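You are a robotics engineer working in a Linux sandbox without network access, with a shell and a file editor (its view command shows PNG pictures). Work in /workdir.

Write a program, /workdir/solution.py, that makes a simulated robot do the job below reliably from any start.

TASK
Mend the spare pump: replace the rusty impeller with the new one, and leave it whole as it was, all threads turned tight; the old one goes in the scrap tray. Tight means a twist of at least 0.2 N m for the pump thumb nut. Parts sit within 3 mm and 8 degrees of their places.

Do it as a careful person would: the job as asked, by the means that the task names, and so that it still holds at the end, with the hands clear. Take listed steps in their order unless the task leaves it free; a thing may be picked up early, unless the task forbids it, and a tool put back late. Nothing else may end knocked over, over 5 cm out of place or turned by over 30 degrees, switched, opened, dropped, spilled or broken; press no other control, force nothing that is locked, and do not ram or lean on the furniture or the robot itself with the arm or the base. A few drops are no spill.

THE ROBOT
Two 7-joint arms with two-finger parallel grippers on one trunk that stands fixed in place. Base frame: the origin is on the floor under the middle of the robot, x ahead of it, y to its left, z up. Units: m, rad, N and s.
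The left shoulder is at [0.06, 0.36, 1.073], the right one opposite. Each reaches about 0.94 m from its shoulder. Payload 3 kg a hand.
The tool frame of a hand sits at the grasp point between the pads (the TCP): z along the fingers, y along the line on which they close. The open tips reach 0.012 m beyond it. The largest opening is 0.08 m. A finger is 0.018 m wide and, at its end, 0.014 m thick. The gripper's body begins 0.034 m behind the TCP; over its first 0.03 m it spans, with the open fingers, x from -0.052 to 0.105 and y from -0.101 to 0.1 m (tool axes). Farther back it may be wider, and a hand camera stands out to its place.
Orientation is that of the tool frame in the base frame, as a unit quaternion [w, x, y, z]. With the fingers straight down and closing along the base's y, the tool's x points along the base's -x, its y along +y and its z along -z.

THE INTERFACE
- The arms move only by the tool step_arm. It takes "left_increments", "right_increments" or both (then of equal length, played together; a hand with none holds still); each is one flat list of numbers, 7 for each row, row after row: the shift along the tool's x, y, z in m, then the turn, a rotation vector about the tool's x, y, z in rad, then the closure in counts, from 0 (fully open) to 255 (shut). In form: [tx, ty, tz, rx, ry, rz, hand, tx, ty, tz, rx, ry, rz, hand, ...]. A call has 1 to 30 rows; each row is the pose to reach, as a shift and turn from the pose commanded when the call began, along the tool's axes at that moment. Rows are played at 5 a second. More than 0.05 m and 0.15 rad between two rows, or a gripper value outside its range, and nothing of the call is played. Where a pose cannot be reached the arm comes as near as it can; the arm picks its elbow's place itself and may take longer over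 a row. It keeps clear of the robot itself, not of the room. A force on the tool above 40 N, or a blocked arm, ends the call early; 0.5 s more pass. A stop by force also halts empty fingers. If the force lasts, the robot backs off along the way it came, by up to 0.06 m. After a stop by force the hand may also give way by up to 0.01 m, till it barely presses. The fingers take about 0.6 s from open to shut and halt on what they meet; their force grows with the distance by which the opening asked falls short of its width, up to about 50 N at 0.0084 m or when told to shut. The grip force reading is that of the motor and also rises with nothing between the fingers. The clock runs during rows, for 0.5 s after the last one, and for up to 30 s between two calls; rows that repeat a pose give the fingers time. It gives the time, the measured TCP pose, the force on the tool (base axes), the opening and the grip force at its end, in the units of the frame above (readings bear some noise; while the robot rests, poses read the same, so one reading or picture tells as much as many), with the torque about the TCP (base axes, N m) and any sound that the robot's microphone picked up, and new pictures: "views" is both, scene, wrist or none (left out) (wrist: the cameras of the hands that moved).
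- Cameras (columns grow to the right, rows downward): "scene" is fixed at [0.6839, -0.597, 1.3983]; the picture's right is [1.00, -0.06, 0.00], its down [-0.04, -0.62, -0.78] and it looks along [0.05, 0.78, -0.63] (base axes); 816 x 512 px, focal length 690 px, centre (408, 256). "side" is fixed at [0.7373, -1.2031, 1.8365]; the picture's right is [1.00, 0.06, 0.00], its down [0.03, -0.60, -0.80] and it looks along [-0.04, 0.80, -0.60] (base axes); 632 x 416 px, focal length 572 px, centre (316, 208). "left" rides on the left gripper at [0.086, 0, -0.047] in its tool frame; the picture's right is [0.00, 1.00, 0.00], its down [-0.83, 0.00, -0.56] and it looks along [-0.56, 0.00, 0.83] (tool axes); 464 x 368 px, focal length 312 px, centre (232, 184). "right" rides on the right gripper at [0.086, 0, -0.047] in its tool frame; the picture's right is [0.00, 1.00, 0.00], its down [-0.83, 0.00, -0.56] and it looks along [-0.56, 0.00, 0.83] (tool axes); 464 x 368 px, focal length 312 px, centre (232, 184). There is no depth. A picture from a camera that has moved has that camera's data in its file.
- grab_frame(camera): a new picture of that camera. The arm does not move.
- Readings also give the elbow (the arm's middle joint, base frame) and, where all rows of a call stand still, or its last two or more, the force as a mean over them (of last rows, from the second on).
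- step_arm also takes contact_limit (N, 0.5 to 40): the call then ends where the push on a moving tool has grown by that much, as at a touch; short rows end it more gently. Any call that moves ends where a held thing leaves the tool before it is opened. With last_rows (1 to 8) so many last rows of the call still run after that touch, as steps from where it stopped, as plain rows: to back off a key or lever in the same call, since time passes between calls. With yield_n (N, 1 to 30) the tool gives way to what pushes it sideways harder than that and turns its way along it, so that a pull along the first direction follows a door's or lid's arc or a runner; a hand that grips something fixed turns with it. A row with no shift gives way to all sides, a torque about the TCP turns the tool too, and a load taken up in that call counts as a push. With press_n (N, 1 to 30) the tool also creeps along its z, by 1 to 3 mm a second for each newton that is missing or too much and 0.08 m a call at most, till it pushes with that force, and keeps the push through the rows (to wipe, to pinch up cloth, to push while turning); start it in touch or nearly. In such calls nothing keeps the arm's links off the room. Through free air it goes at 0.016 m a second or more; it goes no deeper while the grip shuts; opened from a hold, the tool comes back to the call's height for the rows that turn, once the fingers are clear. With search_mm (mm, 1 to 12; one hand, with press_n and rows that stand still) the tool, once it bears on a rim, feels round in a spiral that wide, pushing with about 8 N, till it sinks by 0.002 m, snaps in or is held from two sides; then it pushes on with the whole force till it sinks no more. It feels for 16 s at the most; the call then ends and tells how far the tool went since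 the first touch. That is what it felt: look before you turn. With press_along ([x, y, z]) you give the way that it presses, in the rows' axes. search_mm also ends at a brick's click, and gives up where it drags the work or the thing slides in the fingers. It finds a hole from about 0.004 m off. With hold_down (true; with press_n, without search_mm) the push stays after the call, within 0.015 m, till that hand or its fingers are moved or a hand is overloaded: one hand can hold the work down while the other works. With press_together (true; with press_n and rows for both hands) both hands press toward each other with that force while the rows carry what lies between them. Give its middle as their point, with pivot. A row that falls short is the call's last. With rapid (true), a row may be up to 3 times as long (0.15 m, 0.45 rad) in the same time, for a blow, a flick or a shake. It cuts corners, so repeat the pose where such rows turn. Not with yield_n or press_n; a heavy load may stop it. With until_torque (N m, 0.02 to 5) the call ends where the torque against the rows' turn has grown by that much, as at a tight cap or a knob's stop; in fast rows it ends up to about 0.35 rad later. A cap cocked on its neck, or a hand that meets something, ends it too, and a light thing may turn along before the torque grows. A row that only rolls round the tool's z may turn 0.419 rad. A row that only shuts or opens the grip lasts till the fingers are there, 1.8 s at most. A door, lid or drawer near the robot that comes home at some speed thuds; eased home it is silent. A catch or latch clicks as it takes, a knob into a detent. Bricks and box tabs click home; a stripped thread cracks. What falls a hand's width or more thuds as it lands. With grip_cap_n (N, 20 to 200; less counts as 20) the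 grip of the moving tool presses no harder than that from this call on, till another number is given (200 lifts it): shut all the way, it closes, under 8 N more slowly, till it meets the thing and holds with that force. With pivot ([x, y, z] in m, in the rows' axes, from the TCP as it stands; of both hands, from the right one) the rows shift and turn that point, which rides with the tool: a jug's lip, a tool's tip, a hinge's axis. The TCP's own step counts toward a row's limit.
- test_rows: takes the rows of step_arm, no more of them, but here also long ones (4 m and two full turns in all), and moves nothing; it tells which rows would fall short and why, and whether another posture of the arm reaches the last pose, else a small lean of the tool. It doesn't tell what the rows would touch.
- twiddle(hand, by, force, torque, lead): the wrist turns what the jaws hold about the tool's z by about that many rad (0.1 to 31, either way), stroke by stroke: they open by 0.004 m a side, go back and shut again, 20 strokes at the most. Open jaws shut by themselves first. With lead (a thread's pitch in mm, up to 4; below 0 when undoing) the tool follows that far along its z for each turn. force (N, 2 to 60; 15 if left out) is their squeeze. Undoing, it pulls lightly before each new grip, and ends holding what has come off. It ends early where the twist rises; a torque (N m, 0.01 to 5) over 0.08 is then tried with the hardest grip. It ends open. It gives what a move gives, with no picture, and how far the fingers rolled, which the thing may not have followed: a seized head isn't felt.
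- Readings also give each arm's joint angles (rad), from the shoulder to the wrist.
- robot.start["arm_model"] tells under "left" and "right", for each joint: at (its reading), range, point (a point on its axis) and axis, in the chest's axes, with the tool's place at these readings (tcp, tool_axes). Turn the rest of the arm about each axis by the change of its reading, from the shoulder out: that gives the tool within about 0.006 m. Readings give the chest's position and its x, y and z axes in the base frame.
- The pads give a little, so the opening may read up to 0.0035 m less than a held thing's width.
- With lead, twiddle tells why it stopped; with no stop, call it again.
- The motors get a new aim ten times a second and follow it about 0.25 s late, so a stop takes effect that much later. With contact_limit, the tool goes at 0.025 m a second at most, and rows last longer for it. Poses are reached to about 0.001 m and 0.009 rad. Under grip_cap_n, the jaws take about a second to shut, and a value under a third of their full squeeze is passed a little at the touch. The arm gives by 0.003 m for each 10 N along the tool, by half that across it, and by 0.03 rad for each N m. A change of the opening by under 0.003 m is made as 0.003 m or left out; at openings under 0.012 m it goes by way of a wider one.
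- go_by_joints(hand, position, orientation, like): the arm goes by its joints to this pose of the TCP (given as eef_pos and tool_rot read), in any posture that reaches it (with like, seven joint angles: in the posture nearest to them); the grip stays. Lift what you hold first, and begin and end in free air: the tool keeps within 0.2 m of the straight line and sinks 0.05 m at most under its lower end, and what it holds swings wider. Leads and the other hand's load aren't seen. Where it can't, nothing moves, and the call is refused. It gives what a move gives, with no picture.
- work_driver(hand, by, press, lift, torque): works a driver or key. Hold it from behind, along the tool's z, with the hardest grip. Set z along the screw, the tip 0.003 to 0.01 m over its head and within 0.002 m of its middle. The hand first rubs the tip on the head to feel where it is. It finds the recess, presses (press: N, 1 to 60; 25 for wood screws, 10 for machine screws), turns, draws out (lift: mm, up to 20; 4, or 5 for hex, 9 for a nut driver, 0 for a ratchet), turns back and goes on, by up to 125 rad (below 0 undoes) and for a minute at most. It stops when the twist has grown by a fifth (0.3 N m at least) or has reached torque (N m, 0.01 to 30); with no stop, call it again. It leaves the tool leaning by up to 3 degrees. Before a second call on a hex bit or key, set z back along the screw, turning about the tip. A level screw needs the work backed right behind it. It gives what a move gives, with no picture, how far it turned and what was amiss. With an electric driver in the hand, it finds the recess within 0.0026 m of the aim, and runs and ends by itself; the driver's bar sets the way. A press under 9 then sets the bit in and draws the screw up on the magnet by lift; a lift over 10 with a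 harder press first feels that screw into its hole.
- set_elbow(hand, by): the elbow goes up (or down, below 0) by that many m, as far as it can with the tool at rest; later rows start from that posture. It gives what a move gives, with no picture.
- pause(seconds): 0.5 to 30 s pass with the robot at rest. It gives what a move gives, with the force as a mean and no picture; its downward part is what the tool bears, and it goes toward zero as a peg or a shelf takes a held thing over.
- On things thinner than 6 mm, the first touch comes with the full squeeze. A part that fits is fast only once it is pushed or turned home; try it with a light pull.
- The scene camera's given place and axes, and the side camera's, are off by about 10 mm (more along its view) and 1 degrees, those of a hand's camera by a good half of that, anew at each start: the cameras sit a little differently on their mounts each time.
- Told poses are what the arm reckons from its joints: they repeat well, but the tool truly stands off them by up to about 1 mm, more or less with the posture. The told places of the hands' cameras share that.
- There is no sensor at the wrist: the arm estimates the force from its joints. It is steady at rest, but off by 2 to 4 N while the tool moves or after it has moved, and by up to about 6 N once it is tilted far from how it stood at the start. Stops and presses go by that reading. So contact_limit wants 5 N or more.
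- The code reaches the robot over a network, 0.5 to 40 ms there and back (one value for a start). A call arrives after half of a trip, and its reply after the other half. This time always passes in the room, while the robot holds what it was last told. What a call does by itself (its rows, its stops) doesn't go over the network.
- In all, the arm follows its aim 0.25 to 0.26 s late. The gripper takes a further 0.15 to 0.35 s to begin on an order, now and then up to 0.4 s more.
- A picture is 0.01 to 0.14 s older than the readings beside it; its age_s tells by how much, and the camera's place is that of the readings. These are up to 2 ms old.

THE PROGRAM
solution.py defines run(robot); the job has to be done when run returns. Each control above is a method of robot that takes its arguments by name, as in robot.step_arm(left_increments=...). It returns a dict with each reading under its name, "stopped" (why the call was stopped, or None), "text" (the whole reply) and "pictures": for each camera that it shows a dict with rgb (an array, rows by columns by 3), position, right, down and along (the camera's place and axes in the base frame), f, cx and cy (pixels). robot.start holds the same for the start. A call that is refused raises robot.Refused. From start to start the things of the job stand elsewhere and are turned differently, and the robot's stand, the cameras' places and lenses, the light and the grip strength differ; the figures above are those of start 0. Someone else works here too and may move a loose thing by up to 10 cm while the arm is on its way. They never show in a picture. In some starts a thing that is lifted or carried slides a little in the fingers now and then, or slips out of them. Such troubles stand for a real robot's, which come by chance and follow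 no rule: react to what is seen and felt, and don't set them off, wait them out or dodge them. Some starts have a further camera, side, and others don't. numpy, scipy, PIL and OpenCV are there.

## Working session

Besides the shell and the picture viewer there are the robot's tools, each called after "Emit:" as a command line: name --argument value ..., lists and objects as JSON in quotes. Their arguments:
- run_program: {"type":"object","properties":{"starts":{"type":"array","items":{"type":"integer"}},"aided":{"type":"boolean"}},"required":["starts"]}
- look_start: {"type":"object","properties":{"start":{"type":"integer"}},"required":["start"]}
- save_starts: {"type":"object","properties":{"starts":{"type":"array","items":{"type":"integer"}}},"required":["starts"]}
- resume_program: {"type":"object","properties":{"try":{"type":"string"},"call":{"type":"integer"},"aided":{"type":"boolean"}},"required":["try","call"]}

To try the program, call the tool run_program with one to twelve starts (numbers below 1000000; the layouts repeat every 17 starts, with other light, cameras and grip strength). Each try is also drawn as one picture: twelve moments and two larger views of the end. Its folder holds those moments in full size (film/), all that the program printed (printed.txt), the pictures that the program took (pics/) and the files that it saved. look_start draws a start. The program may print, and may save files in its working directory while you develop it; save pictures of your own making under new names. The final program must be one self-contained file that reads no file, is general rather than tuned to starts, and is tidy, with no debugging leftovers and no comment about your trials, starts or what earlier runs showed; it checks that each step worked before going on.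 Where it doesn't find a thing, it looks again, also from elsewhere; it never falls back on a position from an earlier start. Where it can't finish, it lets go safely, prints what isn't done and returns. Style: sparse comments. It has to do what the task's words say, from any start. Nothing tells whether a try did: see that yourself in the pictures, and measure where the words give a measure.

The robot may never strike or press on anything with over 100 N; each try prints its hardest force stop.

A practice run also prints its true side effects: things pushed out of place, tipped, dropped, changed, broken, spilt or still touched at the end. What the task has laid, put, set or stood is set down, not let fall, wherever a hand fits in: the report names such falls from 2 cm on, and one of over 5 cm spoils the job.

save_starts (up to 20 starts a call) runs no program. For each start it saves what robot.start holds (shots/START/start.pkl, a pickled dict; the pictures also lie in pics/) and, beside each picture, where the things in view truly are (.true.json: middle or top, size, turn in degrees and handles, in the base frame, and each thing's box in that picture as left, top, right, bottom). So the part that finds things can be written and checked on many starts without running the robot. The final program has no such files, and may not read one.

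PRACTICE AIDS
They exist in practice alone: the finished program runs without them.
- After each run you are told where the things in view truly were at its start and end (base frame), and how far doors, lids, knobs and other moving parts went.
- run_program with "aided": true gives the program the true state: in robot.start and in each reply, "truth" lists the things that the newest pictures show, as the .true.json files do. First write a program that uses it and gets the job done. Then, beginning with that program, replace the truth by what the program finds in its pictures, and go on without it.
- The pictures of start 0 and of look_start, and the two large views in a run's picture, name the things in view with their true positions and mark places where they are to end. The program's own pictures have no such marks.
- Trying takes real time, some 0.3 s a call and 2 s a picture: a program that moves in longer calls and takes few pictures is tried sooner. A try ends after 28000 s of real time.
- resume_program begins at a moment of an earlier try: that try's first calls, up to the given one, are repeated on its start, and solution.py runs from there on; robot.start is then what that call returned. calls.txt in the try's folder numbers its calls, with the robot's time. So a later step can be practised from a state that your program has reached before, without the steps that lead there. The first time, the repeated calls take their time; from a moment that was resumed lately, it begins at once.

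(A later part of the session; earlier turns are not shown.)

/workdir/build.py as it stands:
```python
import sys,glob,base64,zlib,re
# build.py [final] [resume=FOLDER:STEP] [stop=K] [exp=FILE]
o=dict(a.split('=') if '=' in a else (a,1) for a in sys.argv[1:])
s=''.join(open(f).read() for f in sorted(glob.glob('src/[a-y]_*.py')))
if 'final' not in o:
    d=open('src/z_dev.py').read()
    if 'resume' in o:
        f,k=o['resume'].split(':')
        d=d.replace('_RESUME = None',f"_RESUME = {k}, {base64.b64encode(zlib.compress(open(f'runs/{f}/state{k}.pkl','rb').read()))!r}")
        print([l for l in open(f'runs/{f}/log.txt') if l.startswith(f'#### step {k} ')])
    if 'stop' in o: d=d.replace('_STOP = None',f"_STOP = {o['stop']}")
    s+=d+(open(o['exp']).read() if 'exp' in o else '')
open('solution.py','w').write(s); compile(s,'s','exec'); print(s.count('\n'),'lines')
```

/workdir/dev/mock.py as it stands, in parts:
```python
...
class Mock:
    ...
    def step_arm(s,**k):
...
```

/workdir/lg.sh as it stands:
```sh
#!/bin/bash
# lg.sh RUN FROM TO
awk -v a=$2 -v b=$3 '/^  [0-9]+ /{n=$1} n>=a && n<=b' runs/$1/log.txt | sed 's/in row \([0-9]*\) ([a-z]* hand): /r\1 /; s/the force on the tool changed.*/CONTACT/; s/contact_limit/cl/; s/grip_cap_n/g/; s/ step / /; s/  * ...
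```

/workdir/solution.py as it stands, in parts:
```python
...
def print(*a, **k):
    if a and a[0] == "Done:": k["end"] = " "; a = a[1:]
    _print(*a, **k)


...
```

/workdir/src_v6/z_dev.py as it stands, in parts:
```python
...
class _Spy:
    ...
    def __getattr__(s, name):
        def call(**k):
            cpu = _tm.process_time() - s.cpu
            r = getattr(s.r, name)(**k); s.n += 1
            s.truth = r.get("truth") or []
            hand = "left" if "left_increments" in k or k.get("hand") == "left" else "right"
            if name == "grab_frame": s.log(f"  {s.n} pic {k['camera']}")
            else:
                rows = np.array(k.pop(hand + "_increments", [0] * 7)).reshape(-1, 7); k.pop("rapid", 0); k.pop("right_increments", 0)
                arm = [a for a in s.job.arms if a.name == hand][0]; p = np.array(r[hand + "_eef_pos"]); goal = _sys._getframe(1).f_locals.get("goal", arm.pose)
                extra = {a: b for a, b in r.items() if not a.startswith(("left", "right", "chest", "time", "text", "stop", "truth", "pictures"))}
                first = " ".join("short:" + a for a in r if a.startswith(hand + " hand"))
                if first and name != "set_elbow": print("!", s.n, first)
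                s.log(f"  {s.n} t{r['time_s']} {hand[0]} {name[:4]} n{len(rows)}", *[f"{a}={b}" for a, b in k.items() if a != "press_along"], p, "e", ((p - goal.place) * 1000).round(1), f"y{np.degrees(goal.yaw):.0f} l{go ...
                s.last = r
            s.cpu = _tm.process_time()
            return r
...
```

View /workdir/runs/038_start80/film.png

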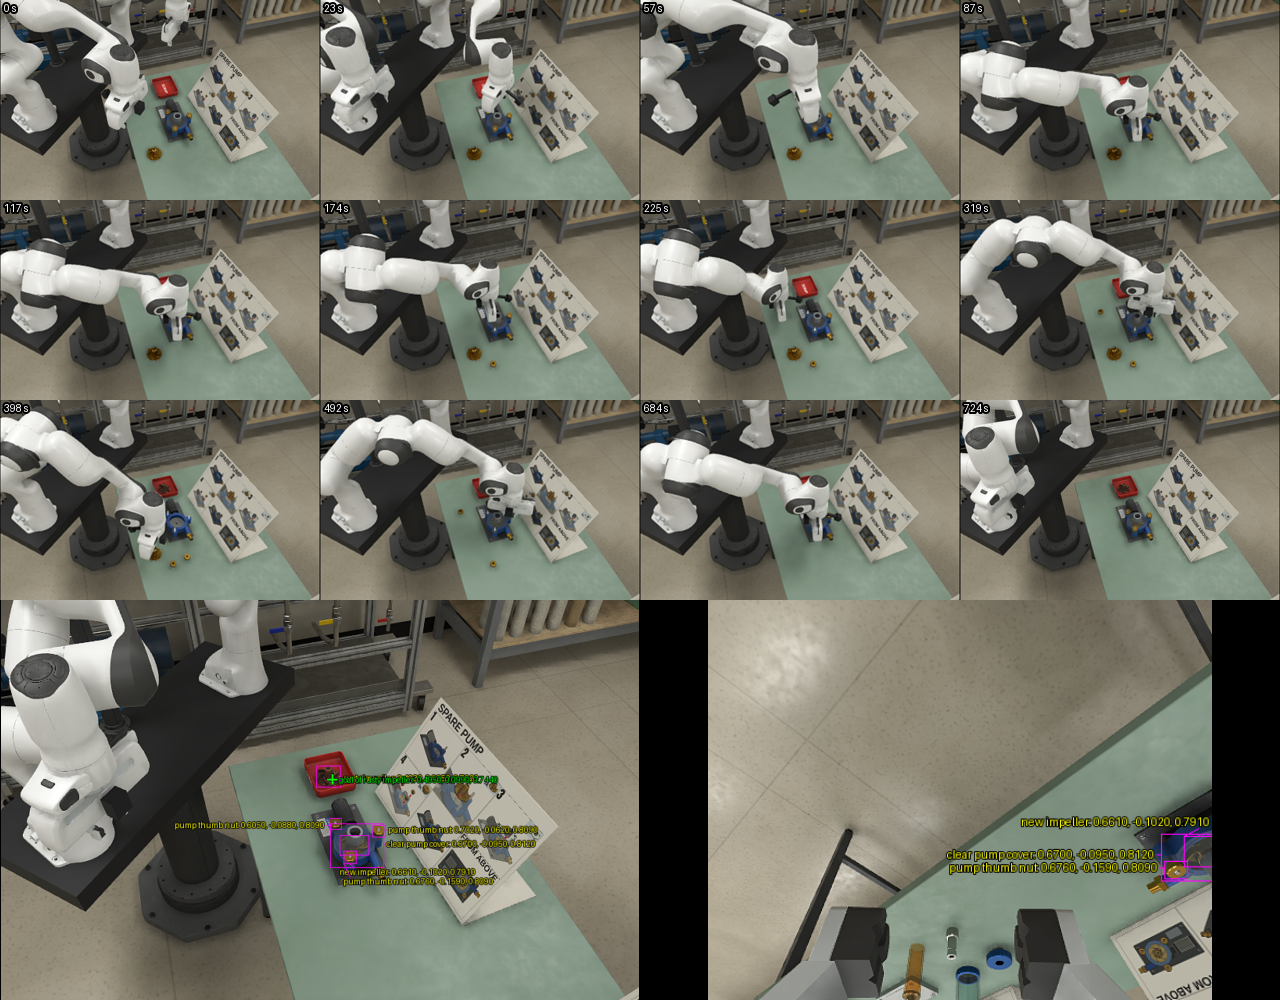

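```bash
cd /workdir && ./lg.sh 038_start80 126 165 150; echo; grep -h "until_torque" runs/038_start80/log.txt | cut -c1-260 | head -12; ls runs/038_start80
```

```text
 126 t300.2 r n3 [0.7029 -0.0619 0.8294] e [-0.3 -0.1 -1.2] y218 l0.00 F [-3.9, -1.0, -3.7] w 0.0255 
 127 t301.6 r n5 [0.7039 -0.0621 0.8449] e [0.7 -0.3 0.3] y218 l0.00 F [-1.5, -0.8, -1.1] w 0.0 T[-1.9 0.1 -35.4] y141.0 t0 r5 the held thing left the
 128 t303.1 r n5 [0.7039 -0.0621 0.8449] e [0. 0. 0.] y217 l-0.00 F [-1.4, -0.8, -1.3] w 0.0 T[-1.9 0.1 -35.4] y141.0 t0 
 129 t304.4 r n1 [0.7039 -0.0621 0.845] e [0. 0. 0.1] y217 l-0.00 F [-1.4, -0.8, -1.2] w 0.0381 
! unscrew Lost('the third thumb nut slipped from the fingers')
> find third thumb nut
 130 t306.0 r n5 [0.7389 -0.0587 0.8684] e [0.1 0.2 -0.1] y185 l0.00 F [-0.8, -1.6, -0.3] w 0.0798 
 131 pic right
 132 t307.9 r n6 [0.713 -0.0962 0.8688] e [-0. -0.3 0.3] y105 l0.00 F [1.0, 0.0, -1.1] w 0.0798 
 133 pic right
 134 t309.7 r n6 [0.672 -0.0768 0.8684] e [-0.2 0. -0.1] y25 l0.00 F [-0.3, 1.1, -1.5] w 0.0798 
 135 pic right
 136 t311.5 r n6 [0.6837 -0.0333 0.8685] e [-0.3 0. 0.] y-55 l0.00 F [0.2, -0.9, -1.9] w 0.0798 
 137 pic right
= circle 0.86 [0.7031 -0.0617 0.8104] t0 T[-1. -0.3 -0.9] y141.0 t0
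> pick_up third thumb nut
> unscrew third thumb nut
 138 t316.5 r n5 [0.7035 -0.0616 0.8486] e [0.3 0.2 0.1] y-75 l0.00 F [-0.6, -1.3, -0.8] w 0.0381 cpu2.9 
 139 t318.7 r n8 cl=6 [0.7034 -0.0621 0.8257] e [0.2 -0.3 -0.2] y-75 l0.00 F [1.4, -1.1, 0.2] w 0.0381 
 140 t320.2 r n3 g=200 [0.7028 -0.062 0.826] e [-0.4 -0.2 0.1] y-75 l0.00 F [-2.5, -0.1, -0.9] w 0.0259 
 141 t323.3 r n13 [0.703 -0.0614 0.8273] e [-0.2 0.4 0.4] y218 l0.00 F [0.5, -2.1, -2.0] w 0.0255 
 142 t324.6 r n3 [0.7034 -0.0614 0.8305] e [0.2 0.4 -0.4] y218 l0.00 F [1.0, -0.3, -1.7] w 0.0255 
 143 t326.1 r n5 [0.7035 -0.0619 0.8449] e [0.3 -0.1 0.] y218 l0.00 F [-0.7, 0.4, -1.8] w 0.0255 T[-1.5 -0.1 -17.4] y143.0 t0 
> put_aside third thumb nut
 144 t335.3 r n23 [0.7963 -0.2374 0.8007] e [-0.1 -0.2 -0.8] y165 l-0.00 F [1.3, -0.7, -2.6] w 0.0 cpu4.3 T[-25.3 8.4 -61.2] y93.0 t0 r23 the held thi
 145 t336.8 r n5 [0.7962 -0.2376 0.8007] e [-0.1 -0.2 0.] y165 l0.00 F [-1.0, -0.2, -0.5] w 0.0 T[-25.2 8.6 -60.2] y93.0 t0 
 146 t338.0 r n1 [0.7962 -0.2372 0.8008] e [-0.1 0.2 0.1] y165 l0.00 F [0.1, -0.8, -2.0] w 0.0381 
! put_aside Lost('the third thumb nut slipped from the fingers')
> find third thumb nut
 147 t339.3 r n4 [0.8306 -0.243 0.8689] e [-0.1 0.5 0.4] y170 l0.00 F [1.2, 0.4, -0.6] w 0.0794 
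 148 pic right
 149 t341.1 r n6 [0.7965 -0.273 0.8678] e [0.4 -0.6 -0.7] y90 l0.00 F [0.8, -0.4, -0.3] w 0.0794 
 150 pic right
 151 t342.9 r n6 [0.7614 -0.2428 0.8685] e [-0.4 0.3 0.] y9 l0.00 F [0.4, -2.1, -0.7] w 0.0794 
 152 pic right
 153 t344.8 r n6 [0.7848 -0.2045 0.8682] e [0.1 -0.2 -0.3] y-71 l0.00 F [-1.7, -2.1, 0.2] w 0.0794 
 154 pic right
= circle 0.92 [0.772 -0.2291 0.7404] t1 T[-0.9 0. 0.1] y93.0 t0
 155 t348.7 r paus n1 seconds=0.5 [0.7847 -0.2042 0.8684] e [-0. 0.1 -0.1] y-71 l0.00 F [-1.5, -1.6, -0.9] w 0.0794 cpu2.9 
#### 4 take off the cover call 155
> lift_out cover
 156 t351.7 r n10 [0.6619 -0.1026 0.8582] e [-0.3 0.2 0.2] y45 l0.00 F [-0.5, -1.5, -0.6] w 0.0476 
 157 t354.6 r n12 cl=6 [0.662 -0.1032 0.8234] e [-0.2 -0.4 0.4] y45 l0.00 F [-0.4, 0.3, -0.2] w 0.0476 
 158 t356.2 r n1 g=200 [0.6622 -0.1037 0.823] e [0. -0.9 -0.] y45 l0.00 F [-0.7, -0.9, 0.2] w 0.0357 
= grip True [(0.17, [-0.2, -0.4, 1.2])]
 159 t358.6 r n9 [0.6623 -0.1036 0.8548] e [0.1 -0.8 -0.2] y45 l0.00 F [0.1, -0.4, -2.9] w 0.0357 T[0.1 1. -30.8] y-45.0 t0 
> put_aside cover
 160 t361.7 r n12 [0.5559 -0.1949 0.816] e [-0.2 -0.3 -0.] y45 l0.00 F [0.4, -1.7, -1.3] w 0.0357 T[-0.5 0.3 -31.] y-45.0 t0 
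 161 pic right
= hold [-0.6 -0. 30.] lean0.002 [(0.45, [-0.0, -0.1, -0.2]), (0.45, [-2.8, -2.9, -0.2]), (0.45, [2.8, 2.7, -0.2]), (0.34, [-0.7, -0.8, 1.4]), (0.15, [
> set_down cover
 162 t363.0 r n3 [0.5566 -0.1951 0.7968] e [0.5 -0.5 0.8] y45 l0.00 F [0.3, -0.3, -2.4] w 0.0357 T[-0.2 0.5 -30.8] y-45.0 t0 
 163 t365.8 r n12 cl=6 [0.5568 -0.1954 0.7709] e [0.7 -0.8 7.9] y45 l0.00 F [0.0, 0.0, -1.6] w 0.0357 T[-0.4 0.8 -30.9] y-45.0 t0 r11 CONTACT
 164 t367.1 r n1 [0.5568 -0.1954 0.7709] e [0.7 -0.8 -0.] y45 l0.00 F [0.1, 0.1, -1.9] w 0.0479 
 165 t368.5 r n4 [0.5564 -0.195 0.8206] e [0.3 -0.4 -0.3] y45 l0.00 F [0.6, -0.7, -0.5] w 0.0479 
= set_down True [(0.15, [-0.4, -0.3, -1.2])]

  242 t520.9 r step n30 until_torque=0.33 [ 0.7027 -0.062   0.8182] e [-0.5 -0.2 -0.5] y13 l-0.00 F [1.2, -1.6, -0.1] w 0.0255    in row 20 (right hand): the torque grew by the amount asked
  244 t525.0 r step n30 until_torque=0.33 [ 0.7036 -0.0615  0.8186] e [0.4 0.3 0.1] y13 l-0.00 F [-1.4, 0.5, 0.2] w 0.0255    in row 4 (right hand): the torque grew by the amount asked
  278 t613.9 r step n30 until_torque=0.33 [ 0.606  -0.0871  0.8196] e [-0.2  0.6  0.9] y13 l0.00 F [0.6, -0.1, -1.3] w 0.0255    in row 23 (right hand): the torque grew by the amount asked
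  280 t620.6 r step n30 until_torque=0.33 [ 0.6061 -0.0879  0.8187] e [-0.1 -0.2  0.2] y13 l0.00 F [0.6, 1.1, -1.9] w 0.0255    in row 12 (right hand): the torque grew by the amount asked
  282 t623.7 r step n30 until_torque=0.33 [ 0.6058 -0.0878  0.8185] e [-0.4 -0.1 -0. ] y13 l0.00 F [-0.6, -1.0, -0.6] w 0.0255    in row 3 (right hand): the torque grew by the amount asked
  284 t626.4 r step n30 until_torque=0.33 [ 0.6059 -0.0876  0.8186] e [-0.3  0.1  0.1] y13 l0.00 F [0.4, -1.3, -0.2] w 0.0255    in row 2 (right hand): the torque grew by the amount asked
  318 t712.2 r step n30 until_torque=0.33 [ 0.6767 -0.16    0.8186] e [-0.5 -1.2 -0.1] y6 l0.00 F [0.4, -1.2, 0.7] w 0.0255    in row 20 (right hand): the torque grew by the amount asked
  320 t716.0 r step n30 until_torque=0.33 [ 0.677 -0.159  0.819] e [-0.2 -0.2  0.5] y6 l0.00 F [-1.7, -1.8, -0.4] w 0.0255    in row 2 (right hand): the torque grew by the amount asked
calls.txt
film
film.png
log.txt
pics
printed.txt
solution.py
state0.pkl
state1.pkl
state10.pkl
state2.pkl
state3.pkl
state4.pkl
state5.pkl
state6.pkl
state7.pkl
state8.pkl
state9.pkl
```

```bash
cd /workdir && python3 build.py final && awk 'length>120' solution.py; python3 -m pyflakes solution.py 2>&1 | head; python3 - <<'E'
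import ast,re,collections
s=open('solution.py').read(); t=ast.parse(s)
words=collections.Counter(re.findall(r'[A-Za-z_]\w*',s))
for n in ast.walk(t):
    if isinstance(n,(ast.FunctionDef,ast.ClassDef)) and words[n.name]<2: print('unused def',n.name)
    if isinstance(n,ast.FunctionDef):
        loads={x.id for x in ast.walk(n) if isinstance(x,ast.Name) and isinstance(x.ctx,ast.Load)}
        stores={x.id for x in ast.walk(n) if isinstance(x,ast.Name) and isinstance(x.ctx,ast.Store)}|{a.arg for a in n.args.args}
        u=stores-loads-{'_','self'}
        if u: print('unused local',n.name,u)
for n in t.body:
    if isinstance(n,ast.Assign):
        for x in ast.walk(n.targets[0]):
            if isinstance(x,ast.Name) and words[x.id]<2: print('unused const',x.id)
    if isinstance(n,(ast.Import,ast.ImportFrom)):
        for a in n.names:
            if words[a.asname or a.name]<2: print('unused import',a.name)
E
grep -n "truth\|open(\|print(\|pickle\|#" solution.py; md5sum solution.py
```

```text
1595 lines
python3.13: No module named pyflakes
unused local scan {'score'}
272:# A part's origin is the middle of its underside; the pump's lies on the bench under its shaft.
273:# `marks` and `edges` show on an upright part, the first `round` edges whatever its turn; `hull` shows any way up.
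274:# A fit counts from quality `sure` on. `tiers` and `core` are radii and heights: of its bulk, of a ball of its colour.
311:# Plate, motor, outlet, housing and studs, each as x, y, half length, half width, corner radius and height.
424:# The hand points down; `yaw` is the way its camera looks, and `lean` tips the fingers that way.
428:# Points on the gripper's body, on the box and the camera at its sides, and round the wrist.
862:    # Moving
927:    # Finding
1082:    # Holding
1362:    # The pump
1561:    # The whole job
1591:            print("Done:", steps.pop(0)[0])
1593:        print(f"Stopped: {why}. Not done:", "; ".join(name for name, _ in steps))
dcf0257f70c0ad29120cf64c9d07ee3f  solution.py
```

Emit:
run_program --starts '[83,84,85,86,87,88,89,90,91,92,93,94]'

```text
start 83: the program ran to its end; ended at 765 s after 379 calls; force stops 0; side effects: none; picture: runs/039_start83/film.png
truly, at the start (base frame, m): new impeller middle [0.763, -0.331, 0.758], turned 110.0 degrees; clear pump cover middle [0.704, -0.059, 0.812], turned -45.0 degrees; pump thumb nut middle [0.738, -0.026, 0.809], turned -45.0 degrees; pump thumb nut middle [0.64, -0.052, 0.809], turned -45.0 degrees; pump thumb nut middle [0.712, -0.123, 0.809], turned -45.0 degrees; rusty impeller middle [0.697, -0.067, 0.791], turned -45.0 degrees; scrap top [0.53, 0.134, 0.744], turned -45.0 degrees; scrap tray middle [0.53, 0.134, 0.755], turned -45.0 degrees
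truly, at the end (base frame, m): new impeller middle [0.696, -0.067, 0.791], turned 134.0 degrees; clear pump cover middle [0.704, -0.059, 0.812], turned -45.0 degrees; pump thumb nut middle [0.738, -0.026, 0.809], turned 165.0 degrees; pump thumb nut middle [0.64, -0.052, 0.809], turned 121.0 degrees; pump thumb nut middle [0.712, -0.123, 0.809], turned 33.0 degrees; rusty impeller middle [0.529, 0.131, 0.762], turned -67.0 degrees; scrap top [0.53, 0.134, 0.744], turned -45.0 degrees
Done: look the bench over
Done: take off the first thumb nut
Done: take off the second thumb nut
Done: take off the third thumb nut
Done: take off the cover
Done: scrap the rusty impeller
Done: fit the new impeller
Done: fit the cover
Done: tighten the third thumb nut
Done: tighten the second thumb nut
Done: tighten the first thumb nut

start 84: the program ran to its end; ended at 680 s after 301 calls; force stops 0; side effects: none; picture: runs/039_start84/film.png
truly, at the start (base frame, m): new impeller middle [0.813, -0.293, 0.758], turned -20.0 degrees; clear pump cover middle [0.704, -0.059, 0.812], turned -45.0 degrees; pump thumb nut middle [0.738, -0.026, 0.809], turned -45.0 degrees; pump thumb nut middle [0.64, -0.052, 0.809], turned -45.0 degrees; pump thumb nut middle [0.712, -0.123, 0.809], turned -45.0 degrees; rusty impeller middle [0.697, -0.067, 0.791], turned -45.0 degrees; scrap top [0.53, 0.134, 0.744], turned -45.0 degrees; scrap tray middle [0.53, 0.134, 0.755], turned -45.0 degrees; leaflet middle [0.907, 0.071, 0.873], turned -48.0 degrees
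truly, at the end (base frame, m): new impeller middle [0.697, -0.067, 0.791], turned 14.0 degrees; clear pump cover middle [0.704, -0.06, 0.812], turned -45.0 degrees; pump thumb nut middle [0.738, -0.026, 0.809], turned 32.0 degrees; pump thumb nut middle [0.64, -0.052, 0.809], turned 112.0 degrees; pump thumb nut middle [0.712, -0.123, 0.809], turned 19.0 degrees; rusty impeller middle [0.529, 0.131, 0.762], turned -67.0 degrees; scrap top [0.53, 0.134, 0.744], turned -45.0 degrees
Done: look the bench over
Done: take off the first thumb nut
Done: take off the second thumb nut
Done: take off the third thumb nut
Done: take off the cover
Done: scrap the rusty impeller
Done: fit the new impeller
Done: fit the cover
Done: tighten the third thumb nut
Done: tighten the second thumb nut
Done: tighten the first thumb nut

start 85: the program ran to its end; ended at 689 s after 307 calls; force stops 0; side effects: none; picture: runs/039_start85/film.png
truly, at the start (base frame, m): new impeller middle [0.777, -0.11, 0.758], turned -174.0 degrees; clear pump cover middle [0.74, 0.047, 0.812], turned -45.0 degrees; pump thumb nut middle [0.773, 0.08, 0.809], turned -45.0 degrees; pump thumb nut middle [0.676, 0.054, 0.809], turned -45.0 degrees; pump thumb nut middle [0.747, -0.017, 0.809], turned -45.0 degrees; rusty impeller middle [0.732, 0.039, 0.791], turned -45.0 degrees; scrap top [0.566, 0.24, 0.744], turned -45.0 degrees; scrap tray middle [0.566, 0.24, 0.755], turned -45.0 degrees; leaflet middle [0.914, 0.251, 0.873], turned -46.0 degrees
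truly, at the end (base frame, m): new impeller middle [0.732, 0.039, 0.791], turned -164.0 degrees; clear pump cover middle [0.74, 0.046, 0.812], turned -45.0 degrees; pump thumb nut middle [0.773, 0.08, 0.809], turned 68.0 degrees; pump thumb nut middle [0.676, 0.054, 0.809], turned 45.0 degrees; pump thumb nut middle [0.747, -0.017, 0.809], turned 109.0 degrees; rusty impeller middle [0.567, 0.24, 0.762], turned -45.0 degrees; scrap top [0.566, 0.24, 0.744], turned -45.0 degrees
Done: look the bench over
Done: take off the first thumb nut
Done: take off the second thumb nut
Done: take off the third thumb nut
Done: take off the cover
Done: scrap the rusty impeller
Done: fit the new impeller
Done: fit the cover
Done: tighten the third thumb nut
Done: tighten the second thumb nut
Done: tighten the first thumb nut

start 86: the program ran to its end; ended at 658 s after 292 calls; force stops 0; side effects: none; picture: runs/039_start86/film.png
truly, at the start (base frame, m): new impeller middle [0.56, -0.119, 0.758], turned -129.0 degrees; clear pump cover middle [0.74, -0.095, 0.812], turned -45.0 degrees; pump thumb nut middle [0.773, -0.062, 0.809], turned -45.0 degrees; pump thumb nut middle [0.676, -0.088, 0.809], turned -45.0 degrees; pump thumb nut middle [0.747, -0.159, 0.809], turned -45.0 degrees; rusty impeller middle [0.732, -0.103, 0.791], turned -45.0 degrees; scrap top [0.566, 0.099, 0.744], turned -45.0 degrees; scrap tray middle [0.566, 0.099, 0.755], turned -45.0 degrees; leaflet middle [0.855, 0.139, 0.873], turned -46.0 degrees
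truly, at the end (base frame, m): new impeller middle [0.732, -0.103, 0.791], turned -105.0 degrees; clear pump cover middle [0.74, -0.096, 0.812], turned -45.0 degrees; pump thumb nut middle [0.773, -0.062, 0.809], turned 99.0 degrees; pump thumb nut middle [0.676, -0.088, 0.809], turned 93.0 degrees; pump thumb nut middle [0.747, -0.159, 0.809], turned 21.0 degrees; rusty impeller middle [0.564, 0.097, 0.762], turned -53.0 degrees; scrap top [0.566, 0.099, 0.744], turned -45.0 degrees
Done: look the bench over
Done: take off the first thumb nut
Done: take off the second thumb nut
Done: take off the third thumb nut
Done: take off the cover
Done: scrap the rusty impeller
Done: fit the new impeller
Done: fit the cover
Done: tighten the third thumb nut
Done: tighten the second thumb nut
Done: tighten the first thumb nut

start 87: the program ran to its end; ended at 684 s after 298 calls; force stops 0; side effects: none; picture: runs/039_start87/film.png
truly, at the start (base frame, m): new impeller middle [0.596, -0.216, 0.758], turned -163.0 degrees; clear pump cover middle [0.669, -0.095, 0.812], turned -45.0 degrees; pump thumb nut middle [0.702, -0.062, 0.809], turned -45.0 degrees; pump thumb nut middle [0.605, -0.088, 0.809], turned -45.0 degrees; pump thumb nut middle [0.676, -0.159, 0.809], turned -45.0 degrees; rusty impeller middle [0.661, -0.103, 0.791], turned -45.0 degrees; scrap top [0.495, 0.099, 0.744], turned -45.0 degrees; scrap tray middle [0.495, 0.099, 0.755], turned -45.0 degrees; leaflet middle [0.796, 0.118, 0.873], turned -44.0 degrees
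truly, at the end (base frame, m): new impeller middle [0.661, -0.103, 0.791], turned -165.0 degrees; clear pump cover middle [0.669, -0.096, 0.812], turned -45.0 degrees; pump thumb nut middle [0.702, -0.062, 0.809], turned 67.0 degrees; pump thumb nut middle [0.605, -0.088, 0.809], turned 117.0 degrees; pump thumb nut middle [0.676, -0.159, 0.809], turned 26.0 degrees; rusty impeller middle [0.492, 0.096, 0.762], turned -60.0 degrees; scrap top [0.495, 0.099, 0.744], turned -45.0 degrees
Done: look the bench over
Done: take off the first thumb nut
Done: take off the second thumb nut
Done: take off the third thumb nut
Done: take off the cover
Done: scrap the rusty impeller
Done: fit the new impeller
Done: fit the cover
Done: tighten the third thumb nut
Done: tighten the second thumb nut
Done: tighten the first thumb nut

start 88: the program ran to its end; ended at 712 s after 339 calls; force stops 0; side effects: none; picture: runs/039_start88/film.png
truly, at the start (base frame, m): new impeller middle [0.726, -0.286, 0.758], turned 115.0 degrees; clear pump cover middle [0.704, -0.13, 0.812], turned -45.0 degrees; pump thumb nut middle [0.737, -0.097, 0.809], turned -45.0 degrees; pump thumb nut middle [0.64, -0.123, 0.809], turned -45.0 degrees; pump thumb nut middle [0.711, -0.194, 0.809], turned -45.0 degrees; rusty impeller middle [0.696, -0.138, 0.791], turned -45.0 degrees; scrap top [0.53, 0.064, 0.744], turned -45.0 degrees; scrap tray middle [0.53, 0.064, 0.755], turned -45.0 degrees; leaflet middle [0.881, -0.027, 0.873], turned -48.0 degrees
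truly, at the end (base frame, m): new impeller middle [0.696, -0.138, 0.791], turned 76.0 degrees; clear pump cover middle [0.704, -0.13, 0.812], turned -45.0 degrees; pump thumb nut middle [0.737, -0.097, 0.809], turned 80.0 degrees; pump thumb nut middle [0.64, -0.123, 0.809], turned 119.0 degrees; pump thumb nut middle [0.711, -0.194, 0.809], turned 5.0 degrees; rusty impeller middle [0.528, 0.061, 0.762], turned -53.0 degrees; scrap top [0.531, 0.064, 0.744], turned -45.0 degrees
Done: look the bench over
Done: take off the first thumb nut
Done: take off the second thumb nut
Done: take off the third thumb nut
Done: take off the cover
Done: scrap the rusty impeller
Done: fit the new impeller
Done: fit the cover
Done: tighten the third thumb nut
Done: tighten the second thumb nut
Done: tighten the first thumb nut

start 89: the program ran to its end; ended at 832 s after 406 calls; force stops 0; side effects: none; picture: runs/039_start89/film.png
truly, at the start (base frame, m): new impeller middle [0.484, -0.047, 0.758], turned 18.0 degrees; clear pump cover middle [0.669, -0.024, 0.812], turned -45.0 degrees; pump thumb nut middle [0.702, 0.009, 0.809], turned -45.0 degrees; pump thumb nut middle [0.605, -0.017, 0.809], turned -45.0 degrees; pump thumb nut middle [0.676, -0.088, 0.809], turned -45.0 degrees; rusty impeller middle [0.661, -0.032, 0.791], turned -45.0 degrees; scrap top [0.495, 0.17, 0.744], turned -45.0 degrees; leaflet middle [0.818, 0.146, 0.873], turned -51.0 degrees; scrap tray middle [0.495, 0.17, 0.755], turned -45.0 degrees
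truly, at the end (base frame, m): new impeller middle [0.661, -0.032, 0.791], turned 16.0 degrees; clear pump cover middle [0.668, -0.024, 0.812], turned -45.0 degrees; pump thumb nut middle [0.702, 0.009, 0.809], turned 20.0 degrees; pump thumb nut middle [0.605, -0.017, 0.809], turned 73.0 degrees; pump thumb nut middle [0.676, -0.088, 0.809], turned -140.0 degrees; rusty impeller middle [0.491, 0.165, 0.762], turned -44.0 degrees; scrap top [0.495, 0.17, 0.744], turned -45.0 degrees
Done: look the bench over
Done: take off the first thumb nut
Done: take off the second thumb nut
Done: take off the third thumb nut
Done: take off the cover
Done: scrap the rusty impeller
Done: fit the new impeller
Done: fit the cover
Done: tighten the third thumb nut
Done: tighten the second thumb nut
Done: tighten the first thumb nut

start 90: the program ran to its end; ended at 841 s after 385 calls; force stops 0; side effects: none; picture: runs/039_start90/film.png
truly, at the start (base frame, m): new impeller middle [0.674, -0.25, 0.758], turned 63.0 degrees; clear pump cover middle [0.656, -0.09, 0.812], turned -90.0 degrees; pump thumb nut middle [0.703, -0.09, 0.809], turned -90.0 degrees; pump thumb nut middle [0.616, -0.04, 0.809], turned -90.0 degrees; pump thumb nut middle [0.616, -0.14, 0.809], turned -90.0 degrees; rusty impeller middle [0.645, -0.09, 0.791], turned -90.0 degrees; scrap top [0.67, 0.17, 0.744], turned -90.0 degrees; scrap tray middle [0.67, 0.17, 0.755], turned -90.0 degrees; steel top platen middle [0.56, -0.56, 0.77], turned -90.0 degrees; leaflet middle [0.846, -0.018, 0.873], turned -88.0 degrees
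truly, at the end (base frame, m): new impeller middle [0.645, -0.09, 0.791], turned 29.0 degrees; clear pump cover middle [0.656, -0.09, 0.812], turned -90.0 degrees; pump thumb nut middle [0.703, -0.09, 0.809], turned -43.0 degrees; pump thumb nut middle [0.616, -0.04, 0.809], turned 59.0 degrees; pump thumb nut middle [0.616, -0.14, 0.809], turned 49.0 degrees; rusty impeller middle [0.665, 0.167, 0.762], turned -89.0 degrees; scrap top [0.67, 0.17, 0.744], turned -90.0 degrees; steel top platen middle [0.56, -0.56, 0.77], turned -90.0 degrees; orange core sleeve middle [0.55, -0.66, 0.792], turned -90.0 degrees
Done: look the bench over
Done: take off the first thumb nut
Done: take off the second thumb nut
Done: take off the third thumb nut
Done: take off the cover
Done: scrap the rusty impeller
Done: fit the new impeller
Done: fit the cover
Done: tighten the third thumb nut
Done: tighten the second thumb nut
Stopped: the first thumb nut does not get tight. Not done: tighten the first thumb nut

start 91: the program ran to its end; ended at 754 s after 352 calls; force stops 0; side effects: none; picture: runs/039_start91/film.png
truly, at the start (base frame, m): new impeller middle [0.49, -0.065, 0.758], turned -80.0 degrees; clear pump cover middle [0.669, -0.024, 0.812], turned -45.0 degrees; pump thumb nut middle [0.702, 0.009, 0.809], turned -45.0 degrees; pump thumb nut middle [0.605, -0.017, 0.809], turned -45.0 degrees; pump thumb nut middle [0.676, -0.088, 0.809], turned -45.0 degrees; rusty impeller middle [0.661, -0.032, 0.791], turned -45.0 degrees; scrap top [0.495, 0.17, 0.744], turned -45.0 degrees; scrap tray middle [0.495, 0.17, 0.755], turned -45.0 degrees; leaflet middle [0.802, 0.119, 0.873], turned -47.0 degrees
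truly, at the end (base frame, m): new impeller middle [0.661, -0.032, 0.791], turned -105.0 degrees; clear pump cover middle [0.669, -0.024, 0.812], turned -45.0 degrees; pump thumb nut middle [0.702, 0.009, 0.809], turned -15.0 degrees; pump thumb nut middle [0.605, -0.017, 0.809], turned 89.0 degrees; pump thumb nut middle [0.676, -0.088, 0.809], turned 94.0 degrees; rusty impeller middle [0.491, 0.166, 0.762], turned -68.0 degrees; scrap top [0.495, 0.17, 0.744], turned -45.0 degrees
Done: look the bench over
Done: take off the first thumb nut
Done: take off the second thumb nut
Done: take off the third thumb nut
Done: take off the cover
Done: scrap the rusty impeller
Done: fit the new impeller
Done: fit the cover
Done: tighten the third thumb nut
Done: tighten the second thumb nut
Done: tighten the first thumb nut

start 92: the program ran to its end; ended at 676 s after 296 calls; force stops 0; side effects: none; picture: runs/039_start92/film.png
truly, at the start (base frame, m): new impeller middle [0.794, -0.301, 0.758], turned 132.0 degrees; clear pump cover middle [0.704, -0.13, 0.812], turned -45.0 degrees; pump thumb nut middle [0.737, -0.097, 0.809], turned -45.0 degrees; pump thumb nut middle [0.64, -0.123, 0.809], turned -45.0 degrees; pump thumb nut middle [0.711, -0.194, 0.809], turned -45.0 degrees; rusty impeller middle [0.696, -0.138, 0.791], turned -45.0 degrees; scrap top [0.53, 0.064, 0.744], turned -45.0 degrees; scrap tray middle [0.53, 0.064, 0.755], turned -45.0 degrees; leaflet middle [0.92, -0.036, 0.873], turned -49.0 degrees
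truly, at the end (base frame, m): new impeller middle [0.696, -0.138, 0.791], turned 135.0 degrees; clear pump cover middle [0.704, -0.131, 0.812], turned -45.0 degrees; pump thumb nut middle [0.737, -0.097, 0.809], turned 88.0 degrees; pump thumb nut middle [0.64, -0.123, 0.809], turned 113.0 degrees; pump thumb nut middle [0.711, -0.194, 0.809], turned 119.0 degrees; rusty impeller middle [0.529, 0.06, 0.762], turned -52.0 degrees; scrap top [0.53, 0.064, 0.744], turned -45.0 degrees
Done: look the bench over
Done: take off the first thumb nut
Done: take off the second thumb nut
Done: take off the third thumb nut
Done: take off the cover
Done: scrap the rusty impeller
Done: fit the new impeller
Done: fit the cover
Done: tighten the third thumb nut
Done: tighten the second thumb nut
Done: tighten the first thumb nut

start 93: the program ran to its end; ended at 762 s after 381 calls; force stops 0; side effects: none; picture: runs/039_start93/film.png
truly, at the start (base frame, m): new impeller middle [0.85, -0.252, 0.758], turned -105.0 degrees; clear pump cover middle [0.704, -0.06, 0.812], turned -45.0 degrees; pump thumb nut middle [0.738, -0.026, 0.809], turned -45.0 degrees; pump thumb nut middle [0.64, -0.052, 0.809], turned -45.0 degrees; pump thumb nut middle [0.711, -0.123, 0.809], turned -45.0 degrees; rusty impeller middle [0.696, -0.067, 0.791], turned -45.0 degrees; scrap top [0.53, 0.134, 0.744], turned -45.0 degrees; leaflet middle [0.754, 0.156, 0.873], turned -45.0 degrees; scrap tray middle [0.53, 0.134, 0.755], turned -45.0 degrees
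truly, at the end (base frame, m): new impeller middle [0.697, -0.068, 0.791], turned -105.0 degrees; clear pump cover middle [0.705, -0.06, 0.812], turned -45.0 degrees; pump thumb nut middle [0.738, -0.026, 0.809], turned 23.0 degrees; pump thumb nut middle [0.64, -0.052, 0.809], turned 115.0 degrees; pump thumb nut middle [0.711, -0.123, 0.809], turned 115.0 degrees; rusty impeller middle [0.529, 0.131, 0.762], turned -68.0 degrees; scrap top [0.531, 0.135, 0.744], turned -45.0 degrees
Done: look the bench over
Done: take off the first thumb nut
Done: take off the second thumb nut
Done: take off the third thumb nut
Done: take off the cover
Done: scrap the rusty impeller
Done: fit the new impeller
Done: fit the cover
Done: tighten the third thumb nut
Done: tighten the second thumb nut
Done: tighten the first thumb nut

start 94: the program ran to its end; ended at 859 s after 430 calls; force stops 0; side effects: none; picture: runs/039_start94/film.png
truly, at the start (base frame, m): new impeller middle [0.767, -0.24, 0.758], turned -114.0 degrees; clear pump cover middle [0.775, -0.059, 0.812], turned -45.0 degrees; pump thumb nut middle [0.808, -0.026, 0.809], turned -45.0 degrees; pump thumb nut middle [0.711, -0.052, 0.809], turned -45.0 degrees; pump thumb nut middle [0.782, -0.123, 0.809], turned -45.0 degrees; rusty impeller middle [0.767, -0.067, 0.791], turned -45.0 degrees; scrap top [0.601, 0.134, 0.744], turned -45.0 degrees; scrap tray middle [0.601, 0.134, 0.755], turned -45.0 degrees; leaflet middle [0.879, 0.143, 0.873], turned -35.0 degrees
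truly, at the end (base frame, m): new impeller middle [0.767, -0.067, 0.791], turned -105.0 degrees; clear pump cover middle [0.775, -0.06, 0.812], turned -45.0 degrees; pump thumb nut middle [0.808, -0.026, 0.809], turned 115.0 degrees; pump thumb nut middle [0.711, -0.052, 0.809], turned 111.0 degrees; pump thumb nut middle [0.782, -0.123, 0.809], turned 89.0 degrees; rusty impeller middle [0.6, 0.132, 0.762], turned -66.0 degrees; scrap top [0.602, 0.135, 0.744], turned -45.0 degrees
Done: look the bench over
Done: take off the first thumb nut
Done: take off the second thumb nut
Done: take off the third thumb nut
Done: take off the cover
Done: scrap the rusty impeller
Done: fit the new impeller
Done: fit the cover
Done: tighten the third thumb nut
Done: tighten the second thumb nut
Done: tighten the first thumb nut
```

```bash
cd /workdir; ls runs/039_start90 runs/039_start90/pics | head -60; tail -75 runs/039_start90/calls.txt | cut -c1-220
```

```text
runs/039_start90:
calls.txt
film
film.png
pics
printed.txt
solution.py

runs/039_start90/pics:
000_left.json
000_left.png
000_right.json
000_right.png
000_scene.json
000_scene.png
000_side.json
000_side.png
003_scene.json
003_scene.png
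004_side.json
004_side.png
008_left.json
008_left.png
010_left.json
010_left.png
012_left.json
012_left.png
015_left.json
015_left.png
017_left.json
017_left.png
019_left.json
019_left.png
022_left.json
022_left.png
032_right.json
032_right.png
035_right.json
035_right.png
037_right.json
037_right.png
039_right.json
039_right.png
042_right.json
042_right.png
044_right.json
044_right.png
051_right.json
051_right.png
053_right.json
053_right.png
087_right.json
087_right.png
092_right.json
092_right.png
122_right.json
122_right.png
128_right.json
128_right.png
195_right.json
311 604.4 s step_arm
312 608.8 s step_arm
313 612.1 s step_arm
314 616.5 s step_arm
315 619.6 s step_arm
316 624.0 s step_arm
317 627.2 s step_arm
318 631.4 s step_arm
319 634.5 s step_arm
320 638.1 s step_arm
321 640.4 s step_arm
322 645.0 s step_arm
323 650.7 s step_arm
324 653.8 s step_arm
325 654.7 s step_arm
326 655.7 s step_arm
327 656.8 s step_arm
328 656.9 s grab_frame
329 662.5 s step_arm
330 662.5 s grab_frame
331 663.5 s step_arm
332 666.5 s step_arm
333 666.5 s grab_frame
334 668.1 s step_arm
335 669.6 s step_arm
336 669.7 s grab_frame
337 673.1 s step_arm
338 673.1 s grab_frame
339 674.3 s step_arm
340 676.1 s step_arm
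341 677.9 s step_arm
342 678.8 s step_arm
343 682.8 s step_arm
344 685.9 s step_arm
345 690.3 s step_arm
346 693.4 s step_arm
347 697.6 s step_arm
348 700.8 s step_arm
349 705.0 s step_arm
350 708.1 s step_arm
351 712.5 s step_arm
352 715.6 s step_arm
353 719.8 s step_arm
354 722.9 s step_arm
355 726.3 s step_arm
356 728.6 s step_arm
357 733.0 s step_arm
358 737.8 s step_arm
359 740.8 s step_arm
360 743.5 s step_arm
361 745.8 s step_arm
362 747.5 s step_arm
363 749.1 s step_arm
364 757.4 s step_arm
365 760.7 s step_arm
366 768.9 s step_arm
367 772.0 s step_arm
368 776.2 s step_arm
369 783.5 s step_arm
370 787.9 s step_arm
371 792.2 s step_arm
372 798.2 s step_arm
373 800.9 s step_arm
374 810.5 s step_arm
375 811.4 s step_arm
376 814.8 s step_arm
377 821.7 s step_arm
378 822.6 s step_arm
379 826.2 s step_arm
380 833.5 s step_arm
381 834.7 s step_arm
382 835.8 s step_arm
383 836.8 s step_arm
384 838.1 s step_arm
385 841.5 s step_arm
```

View /workdir/runs/039_start90/film.png

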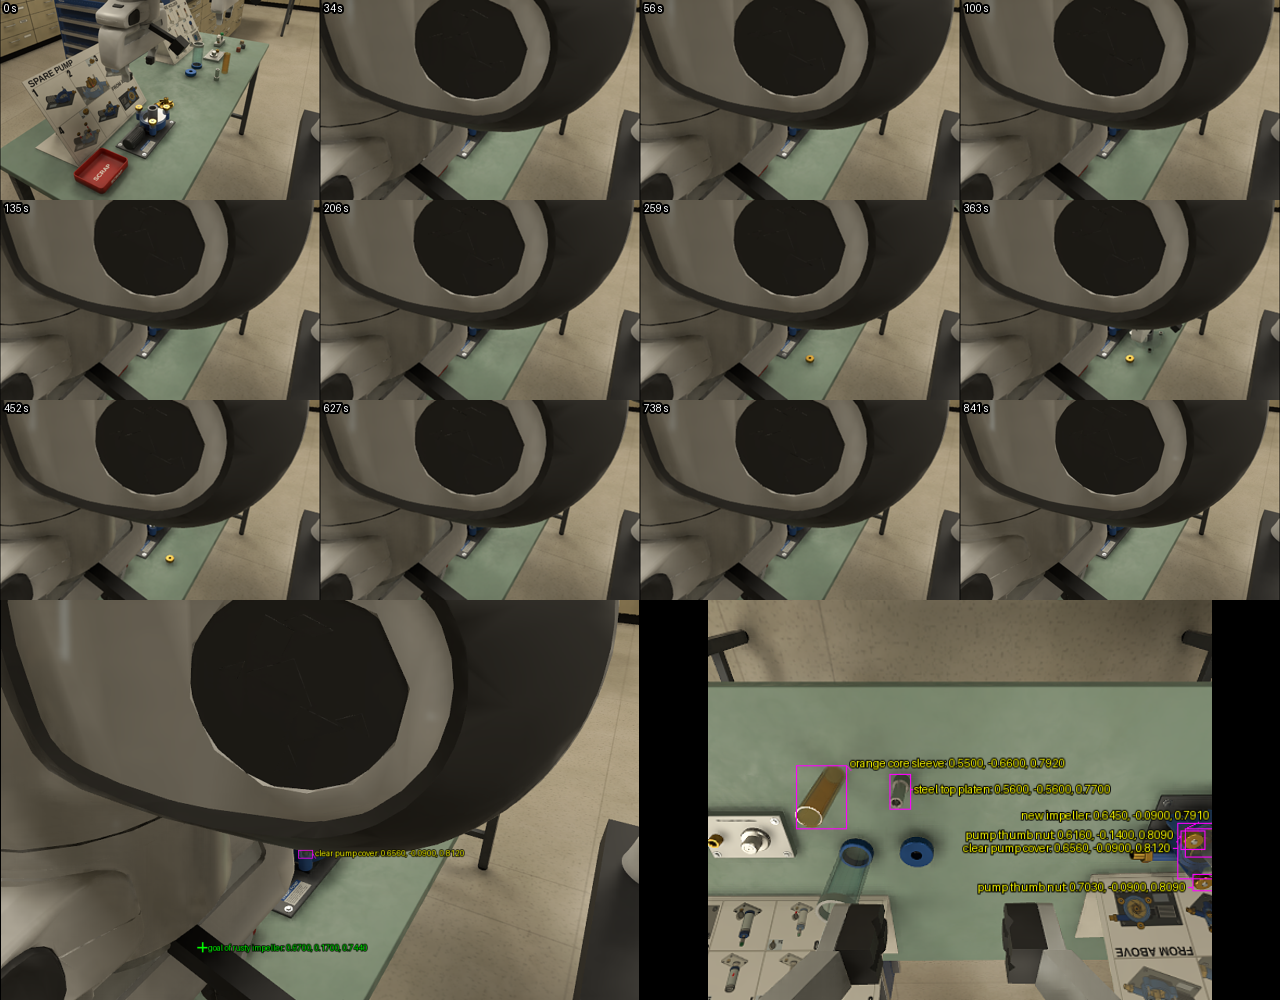

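```bash
cd /workdir && sed -i 's|r\[hand + "_ft_force"\], "w",|r[hand + "_ft_force"], *(["M", r[hand + "_moment"], "G", r[hand + "_finger_force"]] if "until_torque" in k or k.get("grip_cap_n") == 40 else []), "w",|' src/z_dev.py && python3 build.py; tail -45 runs/039_start83/calls.txt | awk '{printf "%s ", $2-p; p=$2}'; echo; tail -45 runs/039_start90/calls.txt | awk '{printf "%s ", $2-p; p=$2}'
```

```text
1717 lines
663.1 5.1 2.9 1.6 1.1 1.2 0 3.7 0 1 3 0 1.2 1.3 0.1 2.9 0 1.3 1.8 2.6 1.1 4 3.1 4.4 3.2 4.2 3.1 4.3 3.2 4.3 3.2 4.3 3.2 2.7 1.8 4.4 4.8 2.9 1.2 1.2 1.1 0.1 1 1.1 3.3 
677.9 0.9 4 3.1 4.4 3.1 4.2 3.2 4.2 3.1 4.4 3.1 4.2 3.1 3.4 2.3 4.4 4.8 3 2.7 2.3 1.7 1.6 8.3 3.3 8.2 3.1 4.2 7.3 4.4 4.3 6 2.7 9.6 0.9 3.4 6.9 0.9 3.6 7.3 1.2 1.1 1 1.3 3.4 
```

Emit:
run_program --starts '[90]' --aided true

```text
start 90: the program ran to its end; ended at 772 s after 376 calls; force stops 0; side effects: none; picture: runs/040_start90/film.png
truly, at the start (base frame, m): new impeller middle [0.674, -0.25, 0.758], turned 63.0 degrees; clear pump cover middle [0.656, -0.09, 0.812], turned -90.0 degrees; pump thumb nut middle [0.703, -0.09, 0.809], turned -90.0 degrees; pump thumb nut middle [0.616, -0.04, 0.809], turned -90.0 degrees; pump thumb nut middle [0.616, -0.14, 0.809], turned -90.0 degrees; rusty impeller middle [0.645, -0.09, 0.791], turned -90.0 degrees; scrap top [0.67, 0.17, 0.744], turned -90.0 degrees; scrap tray middle [0.67, 0.17, 0.755], turned -90.0 degrees; steel top platen middle [0.56, -0.56, 0.77], turned -90.0 degrees; leaflet middle [0.846, -0.018, 0.873], turned -88.0 degrees
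truly, at the end (base frame, m): new impeller middle [0.645, -0.09, 0.791], turned 30.0 degrees; clear pump cover middle [0.656, -0.09, 0.812], turned -90.0 degrees; pump thumb nut middle [0.703, -0.09, 0.809], turned -38.0 degrees; pump thumb nut middle [0.616, -0.04, 0.809], turned 58.0 degrees; pump thumb nut middle [0.616, -0.14, 0.809], turned 63.0 degrees; rusty impeller middle [0.665, 0.167, 0.762], turned -90.0 degrees; scrap top [0.67, 0.17, 0.744], turned -90.0 degrees; steel top platen middle [0.56, -0.56, 0.77], turned -90.0 degrees; orange core sleeve middle [0.55, -0.66, 0.792], turned -90.0 degrees
0 1 2 3 4 5 6 7 8 9 10
```

```bash
cd /workdir && grep -h " M \[" runs/040_start90/log.txt | cut -c1-230; cat > solution.py <<'E'
def show(k, r):
    print(k, r["time_s"], r["right_eef_pos"], "j7", r["right_joint angles"][6], "F", r["right_ft_force"], "M", r["right_moment"], "w", r["right_gripper_width"], "G", r["right_finger_force"], r["stopped"], "SOUND" if "sound" in r["text"] else "")
def run(robot):
    show("start", robot.start)
    print(robot.start["text"][:900])
    for k in range(12):
        show(k, robot.step_arm(right_increments=[0,0,0,0,0,0.12,255]))
E
```

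```text
  293 t571.9 r step n6 grip_cap_n=40 [ 0.7026 -0.0905  0.8181] e [-0.3 -0.2 -0. ] y45 l0.00 F [-1.5, 1.9, -0.8] M [-0.15, -0.1, 0.07] G 35.6 w 0.0257    
  294 t577.6 r step n14 until_torque=0.33 [ 0.7026 -0.09    0.8178] e [-0.3  0.3  0. ] y-45 l0.00 F [-3.0, 3.4, 0.1] M [-0.02, -0.27, 0.15] G 35.3 w 0.0257    
  295 t580.2 r step n6 grip_cap_n=40 [ 0.7027 -0.0904  0.8179] e [-0.2 -0.1  0.1] y45 l0.00 F [-3.1, 1.4, -0.2] M [-0.05, -0.02, 0.23] G 34.7 w 0.0257    
  296 t582.3 r step n14 until_torque=0.33 [ 0.7034 -0.09    0.8179] e [0.5 0.3 0.3] y-45 l0.00 F [-0.2, 1.9, 0.9] M [-0.38, 0.14, -0.2] G 35.3 w 0.0257    in row 8 (right hand): the torque grew by the amount asked
  297 t584.4 r step n4 grip_cap_n=40 [ 0.7027 -0.0904  0.8179] e [-0.2 -0.1  0.2] y45 l0.00 F [-1.6, -1.1, 0.9] M [-0.06, -0.1, 0.15] G 35.7 w 0.0261    
  298 t585.4 r step n14 until_torque=0.33 [ 0.7026 -0.0904  0.8178] e [-0.3 -0.1  0.2] y-45 l0.00 F [-0.8, -0.4, 0.2] M [0.0, 0.17, -0.11] G 35.1 w 0.0257    in row 3 (right hand): the torque grew by the amount asked
  331 t664.3 r step n15 grip_cap_n=40 [ 0.616  -0.0396  0.8183] e [0.2 0.6 0.2] y218 l0.00 F [-2.1, 1.3, 0.1] M [-0.06, -0.09, 0.12] G 35.4 w 0.0257    
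  332 t669.7 r step n30 until_torque=0.33 [ 0.616  -0.0397  0.8179] e [0.2 0.5 0.1] y13 l0.00 F [-0.4, 1.2, -2.0] M [-0.03, -0.15, 0.29] G 34.9 w 0.0257    in row 18 (right hand): the torque grew by the amount asked
  333 t672.5 r step n7 grip_cap_n=40 [ 0.6155 -0.04    0.818 ] e [-0.3  0.2  0.3] y218 l0.00 F [-0.3, 1.0, -1.2] M [-0.14, -0.16, 0.16] G 35.3 w 0.0257    
  334 t674.4 r step n30 until_torque=0.33 [ 0.6155 -0.0398  0.818 ] e [-0.3  0.4  0.4] y13 l0.00 F [-1.2, 2.7, 1.4] M [-0.35, -0.04, -0.18] G 35.2 w 0.0257    in row 5 (right hand): the torque grew by the amount asked
  367 t755.2 r step n15 grip_cap_n=40 [ 0.616  -0.1402  0.8187] e [0.1 0.4 0.6] y210 l-0.00 F [-2.8, 2.2, 1.2] M [-0.18, -0.02, 0.31] G 35.0 w 0.0257    
  368 t760.0 r step n30 until_torque=0.33 [ 0.6157 -0.1408  0.8183] e [-0.2 -0.2  0.5] y6 l-0.00 F [-0.9, -0.5, 0.0] M [-0.07, 0.07, -0.11] G 35.1 w 0.0257    in row 20 (right hand): the torque grew by the amount asked
  369 t763.0 r step n8 grip_cap_n=40 [ 0.616  -0.1402  0.818 ] e [0.1 0.4 0.4] y210 l-0.00 F [-1.8, 3.2, 1.0] M [-0.49, -0.15, 0.13] G 35.1 w 0.0261    
  370 t764.2 r step n30 until_torque=0.33 [ 0.6156 -0.1404  0.8178] e [-0.3  0.2  0.2] y6 l-0.00 F [0.3, 0.5, -0.1] M [-0.38, -0.1, 0.0] G 35.3 w 0.0257    in row 3 (right hand): the torque grew by the amount asked
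```

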